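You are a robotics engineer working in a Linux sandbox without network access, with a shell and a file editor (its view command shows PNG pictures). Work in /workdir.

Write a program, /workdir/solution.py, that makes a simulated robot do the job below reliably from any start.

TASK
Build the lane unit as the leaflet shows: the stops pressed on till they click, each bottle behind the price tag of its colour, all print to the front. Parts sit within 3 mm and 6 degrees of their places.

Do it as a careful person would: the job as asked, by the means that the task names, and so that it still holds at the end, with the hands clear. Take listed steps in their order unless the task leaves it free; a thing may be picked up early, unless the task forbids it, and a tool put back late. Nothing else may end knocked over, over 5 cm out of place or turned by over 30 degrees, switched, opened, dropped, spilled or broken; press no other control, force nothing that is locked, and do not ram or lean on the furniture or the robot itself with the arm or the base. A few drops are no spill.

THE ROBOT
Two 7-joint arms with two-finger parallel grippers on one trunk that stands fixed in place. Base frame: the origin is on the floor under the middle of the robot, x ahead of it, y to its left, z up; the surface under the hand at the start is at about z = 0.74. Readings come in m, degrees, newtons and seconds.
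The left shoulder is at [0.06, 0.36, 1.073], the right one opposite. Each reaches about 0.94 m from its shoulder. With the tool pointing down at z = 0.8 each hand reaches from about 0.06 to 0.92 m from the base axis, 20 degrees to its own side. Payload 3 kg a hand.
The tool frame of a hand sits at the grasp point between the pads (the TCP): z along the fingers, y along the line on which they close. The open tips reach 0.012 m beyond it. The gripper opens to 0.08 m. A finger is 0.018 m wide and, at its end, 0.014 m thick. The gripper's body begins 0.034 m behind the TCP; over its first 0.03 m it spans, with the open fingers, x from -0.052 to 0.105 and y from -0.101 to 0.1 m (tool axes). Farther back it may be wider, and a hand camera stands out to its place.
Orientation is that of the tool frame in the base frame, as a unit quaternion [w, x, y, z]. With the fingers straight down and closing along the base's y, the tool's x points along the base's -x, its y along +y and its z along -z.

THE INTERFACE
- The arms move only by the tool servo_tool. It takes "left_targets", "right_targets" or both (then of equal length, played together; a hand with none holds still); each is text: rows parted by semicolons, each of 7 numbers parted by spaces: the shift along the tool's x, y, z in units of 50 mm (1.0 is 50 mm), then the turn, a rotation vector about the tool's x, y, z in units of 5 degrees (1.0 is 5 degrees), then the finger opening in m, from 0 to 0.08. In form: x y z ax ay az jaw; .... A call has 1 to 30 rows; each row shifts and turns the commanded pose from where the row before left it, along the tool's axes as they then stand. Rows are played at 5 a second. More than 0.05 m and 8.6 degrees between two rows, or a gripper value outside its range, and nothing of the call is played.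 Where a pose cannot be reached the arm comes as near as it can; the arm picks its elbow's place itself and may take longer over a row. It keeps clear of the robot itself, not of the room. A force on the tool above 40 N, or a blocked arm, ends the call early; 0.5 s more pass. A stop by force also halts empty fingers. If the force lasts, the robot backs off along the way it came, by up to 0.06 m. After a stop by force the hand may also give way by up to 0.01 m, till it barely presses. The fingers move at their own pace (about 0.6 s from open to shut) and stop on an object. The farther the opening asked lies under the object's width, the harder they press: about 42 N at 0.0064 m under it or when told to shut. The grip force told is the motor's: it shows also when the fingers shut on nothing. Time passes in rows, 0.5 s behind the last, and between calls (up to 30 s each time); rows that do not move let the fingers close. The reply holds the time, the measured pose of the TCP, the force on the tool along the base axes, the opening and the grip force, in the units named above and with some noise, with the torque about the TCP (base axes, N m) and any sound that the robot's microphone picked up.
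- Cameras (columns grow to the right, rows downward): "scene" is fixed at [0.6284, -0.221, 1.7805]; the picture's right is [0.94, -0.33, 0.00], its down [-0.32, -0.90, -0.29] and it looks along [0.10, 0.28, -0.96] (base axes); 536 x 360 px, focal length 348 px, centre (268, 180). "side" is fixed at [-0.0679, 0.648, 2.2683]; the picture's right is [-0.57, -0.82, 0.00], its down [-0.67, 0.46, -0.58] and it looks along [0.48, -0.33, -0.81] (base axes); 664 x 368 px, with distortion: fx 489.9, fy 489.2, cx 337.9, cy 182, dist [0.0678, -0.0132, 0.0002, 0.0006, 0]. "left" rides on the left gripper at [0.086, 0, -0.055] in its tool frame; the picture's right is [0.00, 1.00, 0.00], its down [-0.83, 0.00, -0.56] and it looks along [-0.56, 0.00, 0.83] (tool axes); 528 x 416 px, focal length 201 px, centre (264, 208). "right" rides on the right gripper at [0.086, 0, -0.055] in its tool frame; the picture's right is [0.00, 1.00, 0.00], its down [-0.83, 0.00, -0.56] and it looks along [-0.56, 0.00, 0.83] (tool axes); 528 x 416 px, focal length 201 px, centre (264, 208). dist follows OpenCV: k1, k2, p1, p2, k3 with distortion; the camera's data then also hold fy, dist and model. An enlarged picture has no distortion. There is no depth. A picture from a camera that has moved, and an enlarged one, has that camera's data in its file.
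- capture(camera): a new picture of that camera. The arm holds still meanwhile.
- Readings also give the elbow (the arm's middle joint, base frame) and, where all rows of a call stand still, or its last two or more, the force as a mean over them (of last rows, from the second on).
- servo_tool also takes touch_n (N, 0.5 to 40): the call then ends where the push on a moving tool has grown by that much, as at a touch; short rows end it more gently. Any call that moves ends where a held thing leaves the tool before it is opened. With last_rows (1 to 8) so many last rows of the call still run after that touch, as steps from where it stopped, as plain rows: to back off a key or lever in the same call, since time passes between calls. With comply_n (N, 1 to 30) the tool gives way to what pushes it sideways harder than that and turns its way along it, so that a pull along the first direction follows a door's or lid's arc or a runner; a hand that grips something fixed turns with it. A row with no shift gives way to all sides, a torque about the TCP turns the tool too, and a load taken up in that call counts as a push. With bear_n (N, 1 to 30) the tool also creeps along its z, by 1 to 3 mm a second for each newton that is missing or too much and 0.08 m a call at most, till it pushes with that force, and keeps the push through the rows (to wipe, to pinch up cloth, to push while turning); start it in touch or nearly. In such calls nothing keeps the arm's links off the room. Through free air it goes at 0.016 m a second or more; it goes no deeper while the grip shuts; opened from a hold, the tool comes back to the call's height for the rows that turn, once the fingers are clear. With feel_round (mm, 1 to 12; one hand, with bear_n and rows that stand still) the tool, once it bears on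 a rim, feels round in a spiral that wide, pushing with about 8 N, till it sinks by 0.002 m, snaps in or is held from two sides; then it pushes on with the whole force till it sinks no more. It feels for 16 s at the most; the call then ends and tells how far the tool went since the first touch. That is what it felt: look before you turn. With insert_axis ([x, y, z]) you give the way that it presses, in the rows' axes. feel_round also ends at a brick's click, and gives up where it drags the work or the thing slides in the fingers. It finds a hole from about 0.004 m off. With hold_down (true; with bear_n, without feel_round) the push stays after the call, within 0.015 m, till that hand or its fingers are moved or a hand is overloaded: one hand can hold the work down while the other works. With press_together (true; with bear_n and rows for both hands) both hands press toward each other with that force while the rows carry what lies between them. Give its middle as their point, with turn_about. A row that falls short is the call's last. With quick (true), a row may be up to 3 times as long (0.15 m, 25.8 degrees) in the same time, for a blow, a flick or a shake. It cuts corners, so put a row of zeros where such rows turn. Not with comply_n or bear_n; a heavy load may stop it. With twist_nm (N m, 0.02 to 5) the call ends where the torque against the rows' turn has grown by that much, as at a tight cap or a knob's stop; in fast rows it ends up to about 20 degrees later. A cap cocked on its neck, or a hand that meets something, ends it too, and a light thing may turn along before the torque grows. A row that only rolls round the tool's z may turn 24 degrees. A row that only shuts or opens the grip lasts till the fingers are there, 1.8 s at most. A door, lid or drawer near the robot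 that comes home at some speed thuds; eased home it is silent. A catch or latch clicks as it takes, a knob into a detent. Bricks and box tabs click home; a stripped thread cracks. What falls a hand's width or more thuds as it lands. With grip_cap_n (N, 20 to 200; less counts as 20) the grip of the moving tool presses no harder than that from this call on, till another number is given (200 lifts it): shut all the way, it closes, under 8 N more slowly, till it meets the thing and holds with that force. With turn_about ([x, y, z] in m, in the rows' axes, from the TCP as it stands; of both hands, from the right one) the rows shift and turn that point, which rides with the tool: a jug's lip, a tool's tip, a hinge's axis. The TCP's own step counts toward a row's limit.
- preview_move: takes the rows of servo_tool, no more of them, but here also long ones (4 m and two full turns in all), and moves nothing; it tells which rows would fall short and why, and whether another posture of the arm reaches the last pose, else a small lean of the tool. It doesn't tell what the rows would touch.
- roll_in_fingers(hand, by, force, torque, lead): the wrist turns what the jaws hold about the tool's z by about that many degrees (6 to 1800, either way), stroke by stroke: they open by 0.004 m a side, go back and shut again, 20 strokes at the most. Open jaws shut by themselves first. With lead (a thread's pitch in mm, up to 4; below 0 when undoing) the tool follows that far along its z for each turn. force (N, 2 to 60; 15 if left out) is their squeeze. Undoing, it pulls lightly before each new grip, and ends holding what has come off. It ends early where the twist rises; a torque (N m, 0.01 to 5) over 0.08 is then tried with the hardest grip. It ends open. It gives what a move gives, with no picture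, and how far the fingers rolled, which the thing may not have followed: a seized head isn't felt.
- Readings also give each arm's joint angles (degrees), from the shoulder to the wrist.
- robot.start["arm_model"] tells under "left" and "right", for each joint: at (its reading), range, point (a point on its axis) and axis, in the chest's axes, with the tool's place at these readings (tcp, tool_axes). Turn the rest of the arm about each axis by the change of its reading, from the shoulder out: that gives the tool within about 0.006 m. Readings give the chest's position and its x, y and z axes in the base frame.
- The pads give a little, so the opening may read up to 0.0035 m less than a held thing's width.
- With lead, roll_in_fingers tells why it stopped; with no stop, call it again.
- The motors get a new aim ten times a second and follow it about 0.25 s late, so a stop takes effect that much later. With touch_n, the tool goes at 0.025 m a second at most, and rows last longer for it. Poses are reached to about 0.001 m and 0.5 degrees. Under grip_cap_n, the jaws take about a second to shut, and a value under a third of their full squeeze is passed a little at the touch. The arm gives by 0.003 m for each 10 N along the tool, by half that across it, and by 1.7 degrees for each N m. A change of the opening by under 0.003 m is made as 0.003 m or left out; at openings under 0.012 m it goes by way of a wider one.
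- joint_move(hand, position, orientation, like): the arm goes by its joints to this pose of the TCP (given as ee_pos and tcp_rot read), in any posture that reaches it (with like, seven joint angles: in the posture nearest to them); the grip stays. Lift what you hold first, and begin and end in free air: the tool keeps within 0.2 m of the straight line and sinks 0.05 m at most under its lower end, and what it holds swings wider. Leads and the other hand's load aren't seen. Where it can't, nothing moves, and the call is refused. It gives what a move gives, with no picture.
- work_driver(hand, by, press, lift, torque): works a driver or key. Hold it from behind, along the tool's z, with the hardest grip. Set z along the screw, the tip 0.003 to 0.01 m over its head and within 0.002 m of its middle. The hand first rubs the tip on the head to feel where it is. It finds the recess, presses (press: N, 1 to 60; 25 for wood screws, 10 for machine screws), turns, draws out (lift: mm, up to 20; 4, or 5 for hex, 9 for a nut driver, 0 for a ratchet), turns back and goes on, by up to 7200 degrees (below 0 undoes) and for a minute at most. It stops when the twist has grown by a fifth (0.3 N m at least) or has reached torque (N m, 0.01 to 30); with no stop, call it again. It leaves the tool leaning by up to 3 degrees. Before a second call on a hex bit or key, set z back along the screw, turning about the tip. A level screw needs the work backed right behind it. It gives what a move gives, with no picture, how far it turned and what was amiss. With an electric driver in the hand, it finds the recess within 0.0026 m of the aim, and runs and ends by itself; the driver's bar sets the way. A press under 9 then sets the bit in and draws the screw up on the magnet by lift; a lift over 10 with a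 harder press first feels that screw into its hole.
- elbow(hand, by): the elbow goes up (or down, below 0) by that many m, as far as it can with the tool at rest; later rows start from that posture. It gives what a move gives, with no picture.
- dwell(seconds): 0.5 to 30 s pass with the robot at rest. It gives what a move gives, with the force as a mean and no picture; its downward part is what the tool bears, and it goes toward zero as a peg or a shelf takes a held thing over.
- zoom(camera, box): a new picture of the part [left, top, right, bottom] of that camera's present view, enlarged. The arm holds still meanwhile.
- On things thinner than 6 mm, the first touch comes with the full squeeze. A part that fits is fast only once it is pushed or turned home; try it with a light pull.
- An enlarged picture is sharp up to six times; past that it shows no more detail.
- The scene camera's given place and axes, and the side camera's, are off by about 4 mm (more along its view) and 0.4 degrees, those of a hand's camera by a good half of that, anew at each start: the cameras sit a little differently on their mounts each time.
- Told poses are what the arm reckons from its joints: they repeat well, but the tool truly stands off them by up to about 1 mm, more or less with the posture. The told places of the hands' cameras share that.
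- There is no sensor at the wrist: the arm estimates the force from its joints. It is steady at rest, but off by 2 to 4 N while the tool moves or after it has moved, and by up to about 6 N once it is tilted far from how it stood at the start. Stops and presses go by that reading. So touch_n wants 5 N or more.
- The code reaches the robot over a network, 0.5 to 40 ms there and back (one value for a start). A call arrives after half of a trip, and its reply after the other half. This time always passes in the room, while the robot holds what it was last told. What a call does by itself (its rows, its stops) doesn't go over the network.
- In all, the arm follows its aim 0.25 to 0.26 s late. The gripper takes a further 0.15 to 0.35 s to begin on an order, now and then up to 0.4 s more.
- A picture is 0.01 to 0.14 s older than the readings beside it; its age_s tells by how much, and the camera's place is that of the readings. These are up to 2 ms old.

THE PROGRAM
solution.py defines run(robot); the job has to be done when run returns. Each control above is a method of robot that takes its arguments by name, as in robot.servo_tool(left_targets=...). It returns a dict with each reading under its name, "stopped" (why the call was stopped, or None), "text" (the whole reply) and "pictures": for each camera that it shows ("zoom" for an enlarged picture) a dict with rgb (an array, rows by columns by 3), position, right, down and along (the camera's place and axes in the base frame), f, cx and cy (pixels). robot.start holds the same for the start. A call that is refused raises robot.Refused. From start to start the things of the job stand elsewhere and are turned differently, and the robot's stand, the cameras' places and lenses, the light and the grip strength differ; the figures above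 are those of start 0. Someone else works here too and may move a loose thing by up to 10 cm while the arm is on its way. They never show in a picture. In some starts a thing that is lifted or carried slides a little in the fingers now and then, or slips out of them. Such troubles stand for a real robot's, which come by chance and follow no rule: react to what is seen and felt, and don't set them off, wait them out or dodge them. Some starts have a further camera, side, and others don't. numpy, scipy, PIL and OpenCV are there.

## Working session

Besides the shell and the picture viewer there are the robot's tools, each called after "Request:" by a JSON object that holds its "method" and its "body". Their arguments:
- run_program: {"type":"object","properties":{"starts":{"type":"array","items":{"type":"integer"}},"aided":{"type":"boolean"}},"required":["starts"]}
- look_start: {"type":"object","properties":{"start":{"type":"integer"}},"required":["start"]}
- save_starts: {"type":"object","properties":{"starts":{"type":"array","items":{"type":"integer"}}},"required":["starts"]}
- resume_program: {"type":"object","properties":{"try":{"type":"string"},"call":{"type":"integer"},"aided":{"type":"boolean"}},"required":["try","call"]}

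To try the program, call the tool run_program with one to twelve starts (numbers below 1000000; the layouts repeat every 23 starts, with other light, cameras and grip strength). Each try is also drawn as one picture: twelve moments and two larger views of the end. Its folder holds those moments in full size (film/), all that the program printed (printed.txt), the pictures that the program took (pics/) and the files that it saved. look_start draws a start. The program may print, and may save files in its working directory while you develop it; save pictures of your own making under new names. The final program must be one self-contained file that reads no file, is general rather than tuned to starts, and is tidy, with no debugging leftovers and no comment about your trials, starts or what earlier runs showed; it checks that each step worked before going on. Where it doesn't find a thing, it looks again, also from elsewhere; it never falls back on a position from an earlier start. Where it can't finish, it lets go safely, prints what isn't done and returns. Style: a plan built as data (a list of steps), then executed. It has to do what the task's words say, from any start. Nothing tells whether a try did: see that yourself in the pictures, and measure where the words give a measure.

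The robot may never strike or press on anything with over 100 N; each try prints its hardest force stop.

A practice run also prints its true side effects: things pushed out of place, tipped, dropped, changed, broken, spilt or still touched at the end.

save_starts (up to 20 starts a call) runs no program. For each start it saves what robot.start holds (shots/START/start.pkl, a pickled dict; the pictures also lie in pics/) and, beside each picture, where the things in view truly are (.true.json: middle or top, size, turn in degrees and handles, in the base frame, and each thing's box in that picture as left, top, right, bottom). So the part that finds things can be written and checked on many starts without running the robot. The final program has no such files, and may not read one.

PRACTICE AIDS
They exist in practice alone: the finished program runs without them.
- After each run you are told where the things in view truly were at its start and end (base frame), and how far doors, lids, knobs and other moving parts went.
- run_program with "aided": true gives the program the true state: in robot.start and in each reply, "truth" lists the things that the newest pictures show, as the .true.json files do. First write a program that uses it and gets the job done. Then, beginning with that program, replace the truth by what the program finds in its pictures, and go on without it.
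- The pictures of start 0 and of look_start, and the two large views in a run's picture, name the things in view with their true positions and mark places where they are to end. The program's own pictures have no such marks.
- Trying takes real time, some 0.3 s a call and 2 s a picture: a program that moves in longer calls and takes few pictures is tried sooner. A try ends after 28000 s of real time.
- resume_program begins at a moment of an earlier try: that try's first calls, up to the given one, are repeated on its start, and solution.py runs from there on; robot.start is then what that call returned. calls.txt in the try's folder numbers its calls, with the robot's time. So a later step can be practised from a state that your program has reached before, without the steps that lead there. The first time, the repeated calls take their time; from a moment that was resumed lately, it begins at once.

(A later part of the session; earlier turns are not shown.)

```bash
cd /workdir; cat src/a_geom.py src/b_parts.py src/c_vision.py
```

```text
import heapq
from collections import Counter
from contextlib import suppress
from dataclasses import dataclass, field, replace
from functools import cached_property, lru_cache
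from itertools import islice, product

import cv2
import numpy as np
from scipy.spatial.transform import Rotation

# Lengths are in mm and angles in degrees; poses are 4 x 4 matrices in the robot's base frame.
X, Y, Z = np.eye(3)


# ---------------------------------------------------------------- poses

def unit(v):
    return v / np.maximum(np.linalg.norm(v, axis=-1, keepdims=True), 1e-12)


def shift(*offset):
    T = np.eye(4)
    T[:3, 3] = np.ravel(offset)
    return T


def raised(pose, height):
    return shift(0, 0, height) @ pose


def turn(axis, degrees=1.0):
    T = np.eye(4)
    T[:3, :3] = Rotation.from_rotvec(np.asarray(axis, float) * degrees, degrees=True).as_matrix()
    return T


def turn_about(point, rotvec):
    return shift(point) @ turn(rotvec) @ shift(-np.asarray(point, float))


def inv(T):
    return np.linalg.inv(T)


def apply(T, points):
    return np.asarray(points, float) @ T[:3, :3].T + T[:3, 3]


def rotvec(T):
    return Rotation.from_matrix(T[:3, :3]).as_rotvec(degrees=True)


def angle(A, B):
    return np.linalg.norm(rotvec(inv(A) @ B))


def distance(A, B):
    return np.linalg.norm(A[:3, 3] - B[:3, 3])


def between(A, B, part):
    return shift(part * (B[:3, 3] - A[:3, 3])) @ A @ turn(rotvec(inv(A) @ B), part)


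def along(path, step, swing):
    """The poses of a path after the first, with so many between them that no step is longer or turns further."""
    poses = []
    for start, goal in zip(path, path[1:]):
        count = int(max(distance(start, goal) / step, angle(start, goal) / swing)) + 1
        poses += [between(start, goal, (k + 1) / count) for k in range(count)]
    return poses


def levelled(T):
    """The same pose turned the least way that makes one of its axes upright."""
    axis = T[:3, np.abs(T[2, :3]).argmax()]
    tilt = np.cross(axis * np.sign(axis[2]), Z)
    return turn_about(T[:3, 3], unit(tilt) * np.degrees(np.arcsin(np.linalg.norm(tilt)))) @ T


def distinct(poses, count):
    """The first few poses that differ clearly from one another."""
    kept = []
    for pose in poses:
        if all(angle(pose, other) > 25 or distance(pose, other) > 15 for other in kept):
            kept.append(pose)
        if len(kept) == count:
            break
    return kept


# ---------------------------------------------------------------- shapes

class Solid:
    """A convex outline drawn out along one axis, with its edges rounded."""

    def __init__(self, outline, low, high, axis=2, radius=0.0, smooth=False):
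        a, b, c = np.roll(np.eye(3), -axis - 1, axis=0)
        ring = np.array([u * a + v * b for u, v in outline])
        sides = np.cross(unit(np.roll(ring, -1, axis=0) - ring), c)
        if np.sum(sides * (ring - ring.mean(0))) < 0:
            sides = -sides
        self.corners = np.vstack([ring + low * c, ring + high * c])
        self.normals = np.vstack([sides, -c, c])
        self.offsets = (self.corners @ self.normals.T).max(0)
        self.edges, self.triangles = [], []
        for i, (p, q) in enumerate(zip(ring, np.roll(ring, -1, axis=0))):
            p0, q0, m0, p1, q1, m1 = (point + level * c for level in (low, high) for point in (p, q, ring.mean(0)))
            self.edges += [(p0, q0, sides[i], -c, radius), (p1, q1, sides[i], c, radius),
                           (p0, p1, sides[i], sides[i - 1], 0.0 if smooth else radius)]
            self.triangles += [(p0, q0, q1, sides[i]), (p0, q1, p1, sides[i]), (p0, q0, m0, -c), (p1, q1, m1, c)]


def box(x0, x1, y0, y1, z0, z1, radius=0.0):
    return Solid([(x0, y0), (x1, y0), (x1, y1), (x0, y1)], z0, z1, 2, radius)


class Shape:
    """Solids that move as one, with points spread along their free edges and along printed borders.

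    A border is given by its ends, the normal of its face and the direction in which the body's colour ends.
    """

    def __init__(self, solids, borders=(), spacing=3.0):
        self.solids = solids
        self.normals = np.vstack([s.normals for s in solids])
        self.offsets = np.concatenate([s.offsets for s in solids])
        self.first = np.cumsum([0] + [len(s.offsets) for s in solids[:-1]])
        self.corners = np.vstack([s.corners for s in solids])
        self.low, self.high = self.corners.min(0), self.corners.max(0)
        self.middle = (self.low + self.high) / 2
        self.extent = np.linalg.norm(self.high - self.middle)
        lines = [(*edge, k, False) for k, solid in enumerate(solids) for edge in solid.edges]
        rows = []
        for p, q, na, nb, radius, owner, printed in lines + [(*border, 0.0, 0, True) for border in borders]:
            length = np.linalg.norm(q - p)
            count = max(1, round(length / spacing))
            for t in (np.arange(count) + 0.5) / count:
                rows.append([*(p + t * (q - p)), *(q - p) / length, *na, *nb, radius, length / count, owner, printed])
        rows = np.array(rows)
        self.wire = rows[:, :3]
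        gaps = self.gaps(self.wire)
        gaps[np.arange(len(rows)), rows[:, 14].astype(int)] = np.inf
        rows = rows[(gaps.min(1) > 0.3) | (rows[:, 15] > 0)]
        self.points, self.tangents, self.face_a, self.face_b = np.split(rows[:, :12], 4, axis=1)
        self.radius, self.span = rows[:, 12], rows[:, 13]
        self.owner, self.printed = rows[:, 14].astype(int), rows[:, 15] > 0

    @cached_property
    def skin(self):
        """Points strewn over the surface, and their normals."""
        triangles, random = np.vstack([s.triangles for s in self.solids]), np.random.default_rng(0)
        areas = np.linalg.norm(np.cross(triangles[:, 1] - triangles[:, 0], triangles[:, 2] - triangles[:, 0]), axis=1)
        triangles = random.choice(triangles, 1500, p=areas / areas.sum())
        points = np.einsum("nk,nkd->nd", random.dirichlet([1, 1, 1], len(triangles)), triangles[:, :3])
        free = self.gaps(points + 0.5 * triangles[:, 3]).min(1) > 0
        return points[free], triangles[free, 3]

    def gaps(self, points):
        """How far each point lies outside each solid (below 0: inside)."""
        return np.maximum.reduceat(points @ self.normals.T - self.offsets, self.first, axis=1)

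    def hides(self, eye, points, grow=0.0):
        """Which solids the sight lines from the eye to the points pass through."""
        start = self.normals @ eye - self.offsets - grow
        rate = (points - eye) @ self.normals.T
        rate[np.abs(rate) < 1e-9] = 1e-9
        t = -start / rate
        enter = np.maximum.reduceat(np.where(rate < 0, t, 0.0), self.first, axis=1)
        leave = np.minimum.reduceat(np.where(rate > 0, t, 1.0), self.first, axis=1)
        return np.maximum(enter, 0.0) < np.minimum(leave, 1.0)

    def nearest(self, points, limit):
        """The least gap between the shape and any of the points, if it is under the limit."""
        points = points[np.all((points > self.low - limit) & (points < self.high + limit), axis=1)]
        return min(limit, self.gaps(points).min()) if len(points) else limit

    def contour(self, eye):
        """The visible silhouettes and borders: indices, points and outward normals."""
        a, b, radius = self.face_a, self.face_b, self.radius[:, None]
        core = self.points - radius * (a + b) / (1 + np.sum(a * b, axis=1, keepdims=True))
        sight = unit(core - eye)
        slant_a, slant_b = np.sum(a * sight, axis=1), np.sum(b * sight, axis=1)
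        index = np.flatnonzero(np.where(self.printed, slant_a < -0.25, slant_a * slant_b < 0))
        normals = unit(np.cross(self.tangents[index], sight[index]))
        normals *= np.sign(np.sum(normals * (a * ~self.printed[:, None] + b)[index], axis=1, keepdims=True))
        points = core[index] + radius[index] * normals
        hidden = self.hides(eye, points + 0.3 * a[index] * self.printed[index, None])
        hidden[np.arange(len(index)), self.owner[index]] = False
        free = ~hidden.any(axis=1)
        return index[free], points[free], normals[free]


def clearance(shape, pose, obstacles, limit=20.0):
    """The least gap between a shape and the obstacles, if it is under the limit."""
    for other, at in obstacles:
        T = inv(at) @ pose
        corners = apply(T, shape.corners)
        if np.all(corners.min(0) < other.high + limit) and np.all(corners.max(0) > other.low - limit):
            limit = shape.nearest(apply(inv(T), other.wire), other.nearest(apply(T, shape.wire), limit))
    return limit


# ---------------------------------------------------------------- the kit
# Each part has its origin in the middle of its foot; x points to its back, y to its left.

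TABLE = 740.0
FLOOR = 14.0                 # of the base, over the table
RACK_FLOOR = 6.0
LANES = {"left": 56.0, "middle": 0.0, "right": -56.0}
SLOTS = {"left": 84.0, "middle left": 28.0, "middle right": -28.0, "right": -84.0}


def pocket(x, y, depth, width, bottom, top, wall=3):
    x0, x1, y0, y1 = x - depth / 2, x + depth / 2, y - width / 2, y + width / 2
    return [box(*sides, bottom, top, 0.55) for sides in (
        (x0 - wall, x0, y0 - wall, y1 + wall), (x1, x1 + wall, y0 - wall, y1 + wall),
        (x0, x1, y0 - wall, y0), (x0, x1, y1, y1 + wall))]


def base_shape():
    solids = [box(-70, 70, -95, 95, 0, 1.1), box(-79, 79, -105, 105, 1.1, FLOOR, 1.0),
              *pocket(-41, 0, 5, 181, FLOOR, 24), *pocket(67.5, 0, 5, 181, FLOOR, 30)]
    for y in LANES.values():
        solids += [*pocket(-67, y, 8, 45, FLOOR, 22), box(5.6, 15.6, y - 5, y + 5, FLOOR, 22.5, 1.7)]
    for y, side in product(SLOTS.values(), (-4, 4)):
        solids.append(box(-35.5, 62, y + side - 1.5, y + side + 1.5, FLOOR, 24, 0.55))
    return Shape(solids, spacing=5)


def label_borders(front, low, high):
    """The borders of a label that runs along these points of a front face, from right to left."""
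    pieces = [(p, q, unit(np.cross(Z, q - p))) for p, q in zip(front, front[1:])]
    borders = [(p + z * Z, q + z * Z, face, inward) for p, q, face in pieces for z, inward in ((low, Z), (high, -Z))]
    for end, inner, face in (pieces[0], (pieces[-1][1], pieces[-1][0], pieces[-1][2])):
        borders.append((end + low * Z, end + high * Z, face, unit(inner - end)))
    return borders


def bottle_shape():
    turns = (np.arange(24) + 0.5) * np.pi / 12
    ring = np.stack([np.cos(turns), np.sin(turns)], axis=1)
    oval = ring / np.sum(np.abs(ring) ** 2.8, axis=1, keepdims=True) ** (1 / 2.8) * [13, 19]
    body, cap = Solid(oval, 0, 82, radius=2.5, smooth=True), Solid(0.99 * oval, 82, 102, radius=2.5, smooth=True)
    front = [np.array([-13 * (1 - abs(y / 19) ** 2.8) ** (1 / 2.8), y, 0]) for y in np.linspace(-15, 15, 7)]
    neck = [(p, q, side, Z) for p, q, side, _, _ in body.edges[1::3]]
    return Shape([body, cap], label_borders(front, 23.6, 73.8) + neck)


@dataclass
class Grip:
    axis: np.ndarray         # along which the jaws close
    width: float
    points: list             # the best first
    depth: float = 0.0       # how far beyond the TCP the points lie
    spare: bool = False      # only for a part that has fallen


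@dataclass(eq=False)
class Kind:
    shape: Shape
    contrast: tuple = (0, 0, 0)      # how it differs from its surroundings in lightness, red and blue
    grips: tuple = ()
    rests: tuple = ()        # turns from upright in which it may also come
    twins: tuple = ()        # axes of the half turns that leave its outline as it is
    rack: float = 0.0        # depth of the holder in which it comes
    rim: float = 0.0         # height of the walls that it passes on the way into its place
    play: tuple = (3, 0.15, 3, 0.3, 4, 0.3)      # how far it may be off between the pads, in the tool's axes
    label: tuple = (0, 0, 0)         # half width, bottom and top of the print on its front
    cap: float = np.inf      # the height above which it has another colour

    def plain(self, turned=np.eye(4)):
        """Which points of the skin, turned so, have the part's own colour."""
        (points, normals), (half, low, high) = self.shape.skin, self.label
        _, y, z = apply(turned, points).T
        return (z < self.cap) & ~((normals @ turned[0, :3] < -0.5) & (np.abs(y) < half) & (z > low) & (z < high))

    @cached_property
    def holder(self):
        x, y, _ = self.shape.high
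        floor = box(-x - 14, x + 14, -y - 22, y + 22, -RACK_FLOOR, 0)
        return Kind(Shape([floor, *pocket(0, 0, 2 * x + 1, 2 * y + 1, 0, self.rack, 4)], spacing=5))


BASE = Kind(base_shape(), (1, 0, 3))
LEAFLET = Kind(Shape([Solid([(0, 0), (0, 4), (268, 159), (268, 155)], -220, 220, axis=1)], spacing=8), (1, 0, 2))
STOP = Kind(Shape([box(-15, -11, -17, 17, 0, 60, 0.6), box(-11, 15, -15, 15, 9, 19, 1.0),
                   *pocket(2, 0, 11, 15, 0, 9, 7.5)]), (-1, 0, 0),
            (Grip(Y, 34, [(-13, 0, 54), (-13, 0, 57)]), Grip(Y, 30, [(6, 0, 13), (10, 0, 15)]),
             *(Grip(Y, 34, [(-13, 0, z) for z in (44, 33, 22, 10)], depth, True) for depth in (0, 7)),
             Grip(X, 30, [(0, y, 11) for y in (0, 6, -6)], spare=True), Grip(X, 4, [(-13, 0, 50)], spare=True),
             Grip(Z, 60, [(-13, 0, 30)], 4, True)),
            rests=(turn(Y, -90),), rim=8.5, play=(3, 0.3, 3, 1, 4, 3))
DIVIDER = Kind(Shape([Solid([(0, -48), (0, 48), (48, 48), (48, -14), (22, -48)], -2, 2, axis=1, radius=0.5)]),
               (1, 0, 2),
               (Grip(Y, 4, [(x, 0, z) for x in (0, 12, 24, 36) for z in (38, 43)] + [(-29, 0, 28), (-33, 0, 26)]),
                Grip(Y, 4, [(38, 0, 24), (-36, 0, 12), (0, 0, 10), (36, 0, 10)], spare=True),
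                Grip(Y, 4, [(-31, 0, 35), (-4, 0, 48), (38, 0, 48), (48, 0, 38)], 6, True),
                *(Grip(Z, 48, [(x, 0, 24) for x in (16, 36, -4)], depth, True) for depth in (7, 11.5))),
               rack=10, rim=16)
TAG = Kind(Shape([box(-3.5, 3.5, -22, 22, 0, 34, 1.0)],
                 label_borders(np.outer([-19.6, 19.6], Y) - 3.5 * X, 10.4, 30.4)), (0, 0, 0),
           (Grip(X, 7, [(0, 0, 26), (0, 0, 29), (0, 0, 32)]), Grip(Y, 44, [(0, 0, 24), (0, 0, 28)]),
            Grip(X, 7, [(0, 0, 7), (0, 14, 17), (0, -14, 17)], spare=True), Grip(Z, 34, [(0, 0, 17)], 10, True),
            *(Grip(Y, 44, [(0, 0, 17)], depth, True) for depth in (10, 14))),
           twins=(X, Y, Z), rack=8, rim=8, play=(3, 0.2, 3, 0.5, 4, 1), label=(19, 10.5, 30))
FENCE = Kind(Shape([box(-2, 2, -90, 90, 0, 36, 0.5)]), (1, -2, 2),
             (Grip(X, 4, [(0, 0, 28), (0, 0, 31), (0, 0, 34), (0, -79, 31), (0, 79, 31)]),
              Grip(X, 4, [(0, y, z) for y in (40, -40, 78, -78) for z in (27, 10)], spare=True),
              *(Grip(Z, 36, [(0, y, 18) for y in (45, -45, 0, 75, -75)], depth, True) for depth in (7, 11.5))),
             twins=(X, Y, Z), rack=12, rim=10)
BOARD = Kind(Shape([box(-2, 2, -90, 90, 0, 150, 0.5)], spacing=5), (0, -1, 0),
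             (Grip(X, 4, [(0, y, 136) for y in (0, 20, -20, 40, -40, 60, -60, 76, -76)]),
< truncated lines 315-400 >
...)):
        mirror = np.array([1, side, 1])
        lines.append(((start + opening / 2 * Y) * mirror, (end + opening / 2 * Y) * mirror, light * mirror, 8))
    rows = [[*point, *unit(end - start), *light]
            for start, end, light, count in lines for point in np.linspace(start, end, count)]
    return np.split(np.array(rows), 3, axis=1)


# ---------------------------------------------------------------- pictures

def camera_pose(data):
    T = shift(1000 * np.asarray(data["position"]))
    T[:3, :3] = Rotation.from_matrix(np.array([data[axis] for axis in ("right", "down", "along")]).T).as_matrix()
    return T


def tones(rgb):
    log = np.log(np.maximum(rgb, 0) + 4)
    return np.stack([log.mean(-1), log[..., 0] - log[..., 1], log[..., 2] - log[..., 1]], axis=-1)


class Picture:
    def __init__(self, data, pose, hands=(), table_tone=None):
        self.rgb = cv2.GaussianBlur(data["rgb"].astype(np.float32), (0, 0), 0.7)
        self.size = np.array(self.rgb.shape[1::-1])
        self.f, self.centre = data["f"], np.array([data["cx"], data["cy"]])
        self.pose, self.hands, self.table_tone = pose, list(hands), table_tone
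        self.masks = {}

    @property
    def eye(self):
        return self.pose[:3, 3]

    def pixels(self, points):
        local = (points - self.eye) @ self.pose[:3, :3]
        return local[..., :2] / np.maximum(local[..., 2:], 1.0) * self.f + self.centre

    def grain(self, points):
        """The size of a pixel at these points."""
        return np.maximum((points - self.eye) @ self.pose[:3, 2], 1.0) / self.f

    def at_height(self, pixels, z):
        ray = np.insert((pixels - self.centre) / self.f, 2, 1.0, axis=-1) @ self.pose[:3, :3].T
        return self.eye + ray * (z - self.eye[2]) / np.minimum(ray[..., 2:], -1e-3)

    def sample(self, image, points):
        uv = (self.pixels(points) - 0.5).astype(np.float32).reshape(len(points), -1, 2)
        values = cv2.remap(image, uv, None, cv2.INTER_LINEAR, borderMode=cv2.BORDER_REPLICATE)
        return values.reshape(points.shape[:-1] + image.shape[2:])

    def shows(self, points, others=()):
        """Which points lie in the picture with neither a hand nor one of the other things before them."""
        uv = self.pixels(points)
        seen = np.all((uv > 3) & (uv < self.size - 3), axis=1)
        blinds = [(shape, pose, 1.5) for shape, pose in self.hands] + [(t.shape, t.pose, 0.0) for t in others]
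        for shape, pose, grow in blinds:
            back = inv(pose)
            eye, local = apply(back, self.eye), apply(back, points)
            ray = unit(local - eye)
            near = seen & (np.linalg.norm(np.cross(ray, shape.middle - eye), axis=1) < shape.extent + 2)
            if near.any():
                hidden = shape.hides(eye, local[near], grow)
                seen[near] = ~hidden[:, shape.gaps(eye[None])[0] > 10].any(axis=1)
        return seen

    def mask(self, colour):
        """How well each pixel has this colour, from 0 to 1."""
        if colour not in self.masks:
            tone = tones(self.rgb) - self.table_tone
            low, high = np.array(COLOURS[colour]).T
            inside = np.minimum((tone - low) / (0.06 + 0.5 * np.abs(low)), (high - tone) / (0.06 + 0.3 * np.abs(high)))
            self.masks[colour] = np.clip(0.5 + inside.min(axis=-1), 0, 1).astype(np.float32)
        return self.masks[colour]

    def allow_gloss(self, others):
        """A black face that mirrors the light looks like slate, so that colour counts too where nothing else is."""
        bare = ~self.covered(self.hands + bodies(others))
        self.masks["black"] = np.maximum(self.mask("black"), bare * self.mask("slate"))

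    def covered(self, shapes):
        """The pixels that these shapes cover."""
        mask = np.zeros(self.size[::-1], np.uint8)
        for shape, pose in shapes:
            for solid in shape.solids:
                corners = apply(pose, solid.corners)
                if np.min((corners - self.eye) @ self.pose[:3, 2]) > 10:
                    hull = cv2.convexHull(self.pixels(corners).astype(np.int32))
                    cv2.polylines(cv2.fillConvexPoly(mask, hull, 1), [hull], True, 1, 4)
        return mask > 0

    def blobs(self, thing, others):
        """Middles and areas of the patches of a thing's colour that no hand or other thing accounts for."""
        mask = ((self.mask(thing.colour) > 0.5) & ~self.covered(self.hands + bodies(others))).astype(np.uint8)
        mask = cv2.morphologyEx(mask, cv2.MORPH_OPEN, np.ones((2, 2), np.uint8))
        _, _, stats, middles = cv2.connectedComponentsWithStats(cv2.dilate(mask, np.ones((3, 3), np.uint8)))
        return middles[1:], stats[1:, cv2.CC_STAT_AREA]

    def evidence(self, thing, others):
        """How much each pixel speaks for (up to 1) or against (down to -1) the thing being there."""
        gain = 2 * self.mask(thing.colour) - 1
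        gain[self.covered(bodies(t for t in others if t.kind not in (BASE, LEAFLET))) & (gain < 0)] *= 0.4
        gain[self.covered(bodies(t for t in others if t.kind is LEAFLET)) & (gain > 0)] *= 0.6
        gain[self.covered(self.hands + bodies(t for t in others if t.colour == thing.colour))] = 0
        gain[[0, -1]], gain[:, [0, -1]] = 0, 0
        return gain


def outline(picture, thing, pose, others=(), outer=False):
    """A thing's visible contour: points, normals, directions and the length that each point stands for."""
    shape, eye = thing.shape, apply(inv(pose), picture.eye)
    index, points, normals = shape.contour(eye)
    keep = picture.shows(apply(pose, points), others) & (points[:, 2] > thing.sunk - 1)
    if outer:
        beyond = points + 1.5 * normals
        keep &= shape.printed[index] | ~shape.hides(eye, 2 * beyond - eye).any(axis=1)
        if thing.kind is BOTTLE:
            keep &= shape.owner[index] == 0
    R = pose[:3, :3].T
    return apply(pose, points[keep]), normals[keep] @ R, shape.tangents[index[keep]] @ R, shape.span[index[keep]]


def likeness(pictures, thing, pose, others=(), shifts=np.zeros((1, 3)), margin=0.0):
    """For each shift of the pose, the length of contour with the thing's colour only inside, and not on both sides."""
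    matched, length = np.zeros((2, len(shifts)))
    for picture in pictures:
        points, normals, _, spans = outline(picture, thing, pose, others, outer=True)
        if len(points):
            step = np.maximum(1.2 * picture.grain(points), max(margin, 1.0))[:, None] * normals
            inside, outside = (picture.sample(picture.mask(thing.colour), points + shifts[:, None] + side * step)
                               for side in (-1, 1))
            matched += (inside - outside) @ spans
            length += (1 - np.minimum(inside, outside)) @ spans
    return np.array([matched, length])


def search(pictures, thing, poses, shifts, others=(), margin=0.0):
    """Each pose at its best shift, with its evidence; the best first."""
    trials = []
    for pose in poses:
        evidence = (1, -0.15) @ likeness(pictures, thing, pose, others, shifts, margin)
        trials.append((evidence.max(), shift(shifts[evidence.argmax()]) @ pose))
    return sorted(trials, key=lambda trial: -trial[0])


def tumble(pictures, gains, kind, places):
    """Poses in any attitude near these places, by how much evidence their silhouettes cover; the best first."""
    random, shape = np.random.default_rng(0), kind.shape
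    points, normals = (values[kind.plain()][:200] for values in shape.skin)

    def rated(R, middles):
        middles[:, 2] = np.maximum(middles[:, 2], TABLE - (R[:, 2] @ (shape.corners - shape.middle).T).min(1))
        spots, outward = (points - shape.middle) @ R.mT + middles[:, None], normals @ R.mT
        facing = [np.einsum("nkd,nd->nk", outward, unit(picture.eye - middles)) for picture in pictures]
        return np.sum([p.sample(gain, spots) for p, gain in zip(pictures, gains)] * np.maximum(facing, 0), axis=(0, 2))

    R, middles = Rotation.random(2000, rng=random).as_matrix(), random.choice(places, 2000)
    scores = rated(R, middles)
    for count, rounds, size in ((2000, 3, 25), (600, 12, 15), (200, 30, 8), (60, 60, 3)):
        R, middles, scores = (values[np.argsort(-scores)[:count]] for values in (R, middles, scores))
        for _ in range(rounds):
            steps = random.normal(0, size, (count, 6)) * random.random((count, 1))
            turned = Rotation.from_rotvec(steps[:, :3], degrees=True).as_matrix() @ R
            moved = middles + steps[:, 3:] * shape.extent / 80
            better = (new := rated(turned, moved)) > scores
            R[better], middles[better], scores[better] = turned[better], moved[better], new[better]
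    return [shift(middles[k]) @ turn(Rotation.from_matrix(R[k]).as_rotvec(degrees=True)) @ shift(-shape.middle)
            for k in np.argsort(-scores)]


def grid(reach, step, a=X, b=Y):
    line = np.arange(-reach, reach + step / 2, step)
    return np.array([u * a + v * b for u, v in product(line, line)])


def edge_offsets(picture, points, normals, tangents, reach, strength, image):
    """How far along each normal the clearest edge lies, and how clear it is."""
    step = 0.5 * picture.grain(points)
    count = int(np.clip(reach / np.median(step), 3, 60))
    ticks = np.arange(-count - 2, count + 3)
    beside = np.array([-2, 0, 2])[:, None] * (step[:, None] * tangents)[:, None, None]
    across = ticks[:, None, None] * (step[:, None] * normals)[:, None, None]
    profile = picture.sample(image, points[:, None, None] + across + beside).mean(axis=2)
    slope, trust = strength(profile[:, :-2], profile[:, 2:])
    before, here, after = slope[:, :-2], slope[:, 1:-1], slope[:, 2:]
    peaks = np.where((here >= before) & (here > after) & (here > 0), (slope * trust)[:, 1:-1], 0.0)
    pick = np.arange(len(points)), np.argmax(peaks * np.exp(-2 * (ticks[2:-2] / count) ** 2), axis=1)
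    fine = 0.5 * (before - after)[pick] / np.minimum((before - 2 * here + after)[pick], -1e-6)
    return (ticks[2:-2][pick[1]] + np.clip(fine, -1, 1)) * step, peaks[pick]


def thing_edges(picture, thing, others, reach, rough):
    """Contour points, their normals, the offsets of the edges seen there, how clear those are, and lengths."""
    points, normals, tangents, spans = outline(picture, thing, thing.pose, others, outer=rough)
    if not len(points):
        return points, normals, spans, spans, spans

    def strength(inner, outer):
        fall = inner - outer
        if rough:
            return 6 * fall[..., 3], 1.0
        expected = ((tones(inner[..., :3]) - tones(outer[..., :3])) @ thing.kind.contrast > 0) | (fall[..., 3] > 0.1)
        return np.linalg.norm(fall[..., :3], axis=-1) / 8, np.where(expected, 1.0, 0.2)

    image = np.dstack([picture.rgb, picture.mask(thing.colour)])
    offsets, clear = edge_offsets(picture, points, normals, tangents, reach, strength, image)
    return points, normals, offsets, np.clip(clear - 0.2, 0, 1), spans


def edge_support(pictures, thing, others):
    """How much of a thing's contour lies on edges in the pictures; and how much of it is in view."""
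    matched, length = 0.0, 0.0
    for picture in pictures:
        points, _, offsets, clear, spans = thing_edges(picture, thing, others, 1.5, False)
        spans = spans * (apply(inv(thing.pose), points)[:, 2] < thing.kind.cap + 1)
        matched += np.sum(spans * clear * np.exp(-(offsets / (0.4 + 0.6 * picture.grain(points))) ** 2))
        length += spans.sum()
    return np.array([matched, length])


def support(pictures, thing, others):
    """The same by edges and by colour."""
    return (edge_support(pictures, thing, others) + likeness(pictures, thing, thing.pose, others)[:, 0]) / 2


class Freedom:
    """Lets the pose of a thing or picture move about a hinge frame, by about so many mm and degrees."""

    def __init__(self, item, hinge, sigma, riders=()):
        self.item, self.hinge, self.sigma, self.riders = item, hinge, np.array(sigma, float), riders
        self.start, self.change = item.pose, np.zeros(6)

    def rates(self, points, normals):
        normals = normals @ self.hinge[:3, :3]
        return np.hstack([normals, np.radians(np.cross(apply(inv(self.hinge), points), normals))])

    def move(self, change):
        self.change = change
        self.item.pose = self.hinge @ shift(change[:3]) @ turn(change[3:]) @ inv(self.hinge) @ self.start
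        for rider in self.riders:
            rider.pose = self.item.pose @ rider.seat


def adjust(freedoms, rates, offsets, weights, scale):
    """One robust least-squares step of all freedoms."""
    prior = np.concatenate([f.sigma for f in freedoms]) ** -2.0
    now = np.concatenate([f.change for f in freedoms])
    step = np.zeros(len(now))
    for widen in (3, 2, 1.5, 1, 1):
        weighted = rates.T * (weights / (1 + ((offsets - rates @ step) / (scale * widen)) ** 2) ** 2)
        step = np.linalg.solve(weighted @ rates + np.diag(prior), weighted @ offsets - prior * now)
    for freedom, change in zip(freedoms, (now + step).reshape(-1, 6)):
        freedom.move(change)


def fit(freedoms, pictures, scene, reaches=(2.0, 1.2, 0.8), rough=False):
    """Moves things and cameras till the things' contours lie on the edges in the pictures."""
    things = [(f, thing) for f in freedoms if isinstance(f.item, Thing) for thing in (f.item, *f.riders)]
    for reach in reaches:
        rows = []
        for (own, thing), picture in product(things, pictures):
            others = [t for t in scene if t is not thing]
            points, normals, offsets, clear, spans = thing_edges(picture, thing, others, reach, rough)
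            weights = clear * spans / 6 / (0.15 + 0.4 * picture.grain(points)) ** 2
            rates = [f.rates(points, normals) * (int(f is own) - int(f.item is picture)) for f in freedoms]
            rows.append(np.column_stack([*rates, offsets, weights, reach / 2 + 0.4 * picture.grain(points)]))
        rows = np.vstack(rows)
        adjust(freedoms, rows[:, :-3], *rows[:, -3:].T)


def calibrate(picture, opening):
    """Corrects a hand camera's pose in its tool frame by the fingers that it sees."""
    points, tangents, light = finger_lines(opening)
    signed = light.any(axis=1)
    freedom = Freedom(picture, picture.pose, (1.5, 1.5, 3.0, 0.25, 0.25, 0.25))

    def strength(inner, outer):
        rise = (outer - inner).mean(axis=-1)
        return np.where(signed[:, None], rise, np.abs(rise)), 1.0

    for reach in (6, 4, 3, 2, 1, 0.6, 0.5):
        normals = unit(np.cross(tangents, points - picture.eye))
        normals *= np.where(np.sum(normals * light, axis=1) < 0, -1, 1)[:, None]
        offsets, clear = edge_offsets(picture, points, normals, tangents, reach, strength, picture.rgb)
        weights = np.clip(clear / 4 - 0.3, 0, 1) / max(0.12, reach / 6) ** 2
        adjust([freedom], -freedom.rates(points, normals), offsets, weights, reach / 2)
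    return np.mean((np.abs(offsets) < 0.2) & (weights > 0))
```

```bash
cd /workdir; cat src/d_scene.py
```

```text
# ---------------------------------------------------------------- what stands where

UPRIGHT = 3.5                # a part that leans more is set upright, if the fingers can get at it
SLOT_LEAN = 8.0              # a slot lets a plate lean by nearly 6 degrees, and the pictures may add 2


def gap(shape, pose, obstacles, limit=20.0):
    """The least gap between a shape and the obstacles or the table."""
    return clearance(shape, pose, obstacles, min(limit, apply(pose, shape.corners)[:, 2].min() - TABLE))


def on_table(shape, pose, height=0.0):
    return raised(pose, TABLE + height - apply(pose, shape.corners)[:, 2].min())


def laid_flat(shape, pose):
    """The nearest pose in which a shape stands or lies on the table."""
    return on_table(shape, levelled(pose @ shift(shape.middle)) @ shift(-shape.middle))


def near_places(place):
    """A part's place, and how it may stand there if it is not quite home."""
    faults = [np.eye(4), shift(5 * Z), shift(10 * Z), *(turn(axis, 3.5) for axis in (X, -X, Y, -Y))]
    return [place @ fault for fault in faults]


def in_place(part, place, lean):
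    if part.pose is None or np.any(np.abs(apply(part.pose - place, part.shape.middle)) > (4, 3, 3)):
        return False
    fault = rotvec(inv(place) @ part.pose)
    return np.hypot(*fault[:2]) < (1.5 if part.kind is BOARD else lean) and abs(fault[2]) < 5


def freedom_of(thing, slack):
    """A resting thing or an upright bottle may only slide and spin; any other may move every way."""
    rise = 0.02 if thing.resting or thing.kind is BOTTLE and thing.pose[2, 2] > 0.9999 else slack
    return Freedom(thing, shift(thing.middle), (slack, slack, rise, rise, rise, slack))


class Scene:
    """The things on the table, as the pictures have shown them."""

    def __init__(self):
        self.base, self.leaflet = Thing(BASE, "slate"), Thing(LEAFLET, "white")
        self.parts = [Thing(BOARD, "teal"), Thing(FENCE, "pale blue"),
                      *(Thing(kind, colour) for kind in (BOTTLE, TAG) for colour in ("orange", "yellow", "green")),
                      *(Thing(STOP, "black") for _ in LANES), *(Thing(DIVIDER, "white") for _ in SLOTS)]
        self.racks = {}
        self.top = np.array([[np.inf, np.inf], [-np.inf, -np.inf]])      # the table's front right and back left corner

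    def known(self, *but):
        for part in self.parts:
            if part.seat is not None:
                part.pose = None if self.base.pose is None else self.base.pose @ part.seat
        things = (self.base, self.leaflet, *self.racks.values(), *self.parts)
        return [thing for thing in things if thing.pose is not None and thing not in but]

    def obstacles(self, *but):
        return bodies(self.known(*but))

    def note_racks(self):
        self.racks |= {part: Thing(part.kind.holder, "table", part.pose) for part in self.parts if part.sunk}

    def find_top(self, picture):
        """Adds what a picture shows of the table top to its extent."""
        spots = grid(900, 10) + [300, 0, TABLE]
        bare = picture.shows(spots) & (picture.sample(picture.mask("table"), spots) > 0.5)
        side = round(np.sqrt(len(spots)))
        bare = cv2.morphologyEx(bare.reshape(side, side).astype(np.uint8), cv2.MORPH_OPEN, np.ones((3, 3), np.uint8))
        patches = cv2.connectedComponents(bare)[1].ravel()
        if patches.any():
            largest = spots[patches == 1 + np.bincount(patches)[1:].argmax(), :2]
            self.top = np.array([np.minimum(self.top[0], largest.min(0)), np.maximum(self.top[1], largest.max(0))])

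    def margin(self, points):
        """How far these places lie from the edge of the table."""
        return np.minimum(points[..., :2] - self.top[0], self.top[1] - points[..., :2]).min(axis=-1)

    def find_leaflet(self, pictures):
        behind = self.base.pose[:3, 3] + 230 * X
        poses = [shift(behind + y * Y) @ turn(Z, yaw) for y, yaw in product((-200, 0, 200), range(-36, 37, 4))]
        score, pose = search(pictures, self.leaflet, poses, grid(144, 12), self.known(self.leaflet), 9)[0]
        if score > 100:
            self.leaflet.pose = pose
            fit([freedom_of(self.leaflet, 10)], pictures, self.known(), (12, 8, 5), rough=True)

    def seeds(self, thing, pictures, others):
        """Places on the table where a patch of the right colour and size is unaccounted for."""
        sides = np.sort(thing.shape.high - thing.shape.low)
        found = []
        for picture in pictures:
            for pixel, area in zip(*picture.blobs(thing, others)):
                where = picture.at_height(pixel, TABLE + min(thing.shape.middle[2], 75))
                area = area * picture.grain(where) ** 2
                if 0.4 * min(sides[0], 26) * sides[1] < area < 4 * sides[1] * sides[2] and self.margin(where) > 0:
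                    found.append((area, where))
        return [where for _, where in sorted(found, key=lambda item: -item[0])[:6]]

    def standing(self, thing, pictures, others):
        """Likely poses of a thing that rests as it comes."""
        shape, trials = thing.shape, []
        reach = 12 + shape.extent / 4
        step = max(2.5, reach / 8)
        for where, rest in product(self.seeds(thing, pictures, others), (np.eye(4), *thing.kind.rests)):
            poses = [on_table(shape, shift(where) @ turn(Z, yaw) @ rest @ shift(-shape.middle),
                              RACK_FLOOR if thing.sunk else 0) for yaw in range(-90, 270, 10)]
            trials += search(pictures, thing, poses, grid(reach, step), others, 0.5 * step)
        return distinct((pose for _, pose in sorted(trials, key=lambda trial: -trial[0])), 6)

    def fallen(self, thing, pictures, others):
        """Likely poses, in any attitude, of a part around the place where it was lost."""
        gains = [picture.evidence(thing, others) for picture in pictures]
        ground = grid(300, 6) + [*thing.was[:2, 3], TABLE]
        spots = ground[self.margin(ground) > 0, None] + np.outer(np.arange(2, 50 + thing.shape.extent / 2, 6), Z)
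        votes = sum(picture.sample(gain, spots) for picture, gain in zip(pictures, gains))
        if votes.max() < 0.5:
            return []
        return distinct(tumble(pictures, gains, thing.kind, spots[votes > 0.7 * votes.max()]), 6)

    def judge(self, thing, pictures, pose, rough):
        """Fits a thing from this pose on; gives the merit of the result, and that pose."""
        thing.pose = pose
        others = self.known(thing)
        if rough:
            fit([freedom_of(thing, 10)], pictures, others, (6, 4, 2.5), rough=True)
        fit([freedom_of(thing, 3)], pictures, others, (2.5, 2.0, 1.2, 0.8))
        matched, length = support(pictures, thing, self.known(thing))
        afloat = gap(thing.shape, thing.pose, self.obstacles(thing, self.leaflet))
        doubt = 0.35 - 0.05 * (thing.resting + (not rough)) + 0.03 * max(abs(afloat) - 2, 0) * (not thing.sunk)
        if self.leaflet in others:
            behind, aside, _ = apply(inv(self.leaflet.pose), thing.middle)
            doubt += behind > 50 and abs(aside) < 260
        return (matched - doubt * length if length > 2.5 * thing.shape.extent else -np.inf), thing.pose

    def share(self, thing, pictures):
        """How much of a thing's visible contour the pictures bear out."""
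        matched, length = support(pictures, thing, self.known(thing))
        return matched / max(length, 1)

    def find(self, thing, pictures, hints=()):
        """Looks for a thing at the hints and all over the pictures; tells how well they bear out the best place."""
        before, thing.pose, rack = thing.pose, None, self.racks.get(thing)
        thing.sunk = thing.kind.rack if rack is None and thing.was is None else 0.0
        others, guesses = self.known(thing), []
        if thing.was is not None and thing.kind.grips:
            for picture in pictures if thing.kind is STOP else ():
                picture.allow_gloss(others)
            guesses = [thing.was, *self.fallen(thing, pictures, others)]
            guesses += [other.pose @ shift(0, side, 8) for other, side in product(others, (-4.5, 4.5))
                        if other.kind is thing.kind is DIVIDER and other.seat is not None]
        guesses += self.standing(thing, pictures, others)
        trials = [self.judge(thing, pictures, pose, True) for pose in guesses]
        hints = [pose for pose in (*hints, before, rack and rack.pose) if pose is not None]
        hints += [laid_flat(thing.shape, pose) for _, pose in trials if not thing.sunk]
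        trials += [self.judge(thing, pictures, pose, False) for pose in hints]
        merit, thing.pose = max(trials, key=lambda trial: trial[0], default=(0, None))
        if merit <= 0:
            thing.pose = None
            thing.lose()
            return 0.0
        if before is None or angle(before, thing.pose) > 30:
            thing.faced = False
        self.face(thing, pictures, next(pose for pose in (before, thing.was, np.eye(4)) if pose is not None))
        share, flat = self.share(thing, pictures), laid_flat(thing.shape, thing.pose)
        if (not thing.sunk and angle(thing.pose, flat) < 15 and distance(thing.pose, flat) < 8
                and clearance(thing.shape, flat, self.obstacles(thing)) > 4):
            thing.pose = flat
        return share

    def glance(self, thing, pictures):
        """A thing in view that is not about where it was counts as lost."""
        before = thing.pose
        gone = self.judge(thing, pictures, before, False)[0] > -np.inf and self.share(thing, pictures) < 0.25
        thing.pose = before
        if gone:
            thing.lose()

    def check(self, thing, pictures):
        """Corrects the pose of a thing in view; one that shows badly counts as lost."""
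        before = thing.pose
        merit, thing.pose = max((self.judge(thing, pictures, before, rough) for rough in (False, True)),
                                key=lambda trial: trial[0])
        if merit == -np.inf:
            thing.pose = before
        elif self.share(thing, pictures) < 0.45:
            thing.pose = before
            thing.lose()
        else:
            self.face(thing, pictures, before)
            self.note_racks()

    def face(self, thing, pictures, like):
        """Tells by its print and cap which way round a part is; in doubt, it is like this pose."""
        kind, others = thing.kind, self.known(thing)
        points, normals = kind.shape.skin
        spots, outward, agreement = apply(thing.pose, points), normals @ thing.pose[:3, :3].T, 0.0
        for picture in pictures:
            facing = np.sum(outward * unit(picture.eye - spots), axis=1)
            seen = picture.shows(spots, others) & (facing > 0.2) & (points[:, 2] > thing.sunk)
            agreement += (picture.sample(picture.mask(thing.colour), spots) - 0.8) * facing * seen
        turns = [turn_about(kind.shape.middle, 180 * axis) for axis in (0 * Z, *kind.twins)
                 if axis[2] or not axis.any() or thing.was is not None]
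        scores = np.array([agreement @ kind.plain(turned) for turned in turns])
        likely = [thing.pose @ turned for turned, score in zip(turns, scores) if score > scores.max() - 4]
        thing.pose = min(likely, key=lambda pose: angle(pose, like))
        thing.faced |= len(likely) == 1 or not any(kind.label)

    def register(self, pictures):
        """Fits the base with its parts to the pictures, and the second camera to the first; gives these freedoms."""
        base, cameras, trials = self.base, [picture.pose for picture in pictures], []
        riders = [part for part in self.parts if part.seat is not None and part.kind is not BOTTLE]
        expected = on_table(base.shape, levelled(base.pose))
        for offset in sorted(grid(5, 5), key=np.linalg.norm):
            base.pose = shift(offset) @ expected
            freedoms = [Freedom(base, shift(base.middle), (2, 2, 0.7, 0.1, 0.1, 1), riders)]
            for picture, picture.pose, slack in zip(pictures, cameras, (0.1, 1.0)):
                freedoms.append(Freedom(picture, picture.tool, (slack, slack, slack, 0.2, 0.2, 0.2)))
            fit(freedoms, pictures, self.known(), (3.0, 2.0, 1.5, 1.0))
            matched, length = sum(edge_support(pictures, thing, self.known(thing)) for thing in (base, *riders))
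            trials.append((matched / max(length, 300) - 0.08 * offset.any(), freedoms))
            if trials[0][0] > 0.52:
                break
        share, freedoms = max(trials, key=lambda trial: trial[0])
        for freedom in freedoms:
            freedom.move(freedom.change * (share > 0.4))
        return freedoms if share > 0.4 else None

    def in_hand(self, thing, pictures, freedoms=()):
        """Fits a held part, which may have slid between the pads."""
        tool, expected, others = pictures[0].tool, thing.pose, self.known(thing)
        pivots = [tool @ turn(Y, pivot) @ inv(tool) @ expected for pivot in range(-30, 31, 5)]
        slid = search(pictures, thing, pivots, grid(20, 2, tool[:3, 0], tool[:3, 2]), others)
        guesses, trials = [slid[0][1], slid[1][1], *(raised(expected, -drop) for drop in (0, 7, 13, 20))], []
        for thing.pose, bonus in ((expected, 0.08), *((guess, 0.0) for guess in guesses)):
            if not bonus:
                fit([Freedom(thing, tool, thing.kind.play)], pictures, others, (4, 2.5), rough=True)
            fit([Freedom(thing, tool, thing.kind.play)], pictures, others, (2.5, 1.5, 1.0))
            matched, length = support(pictures, thing, others)
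            trials.append((matched - (0.3 - bonus) * length, thing.pose))
        thing.pose = max(trials, key=lambda trial: trial[0])[1]
        self.face(thing, pictures, expected)
        fit([*freedoms, Freedom(thing, tool, thing.kind.play)], pictures, self.known(), (1.0, 0.7, 0.6))

    def sits(self, part, pictures, lean=UPRIGHT):
        """Tells whether a part that was built in is in its place; one that stands high or leans is loose again."""
        seat, place, trials = part.seat, self.base.pose @ part.seat, []
        if support(pictures, part, self.known(part))[1] < 2.5 * part.shape.extent:
            return True
        part.seat = None
        for rank, pose in enumerate(near_places(place)):
            self.judge(part, pictures, pose, False)
            trials.append((self.share(part, pictures) - 0.12 * bool(rank), part.pose))
        share, part.pose = max(trials, key=lambda trial: trial[0])
        self.face(part, pictures, place)
        if share < 0.36:
            part.pose = part.was = place
            if self.find(part, pictures) and distance(part.pose, place) > 6:
                part.pose = place
                part.lose()
        if in_place(part, place, lean):
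            part.seat = seat
        return part.seat is not None
```

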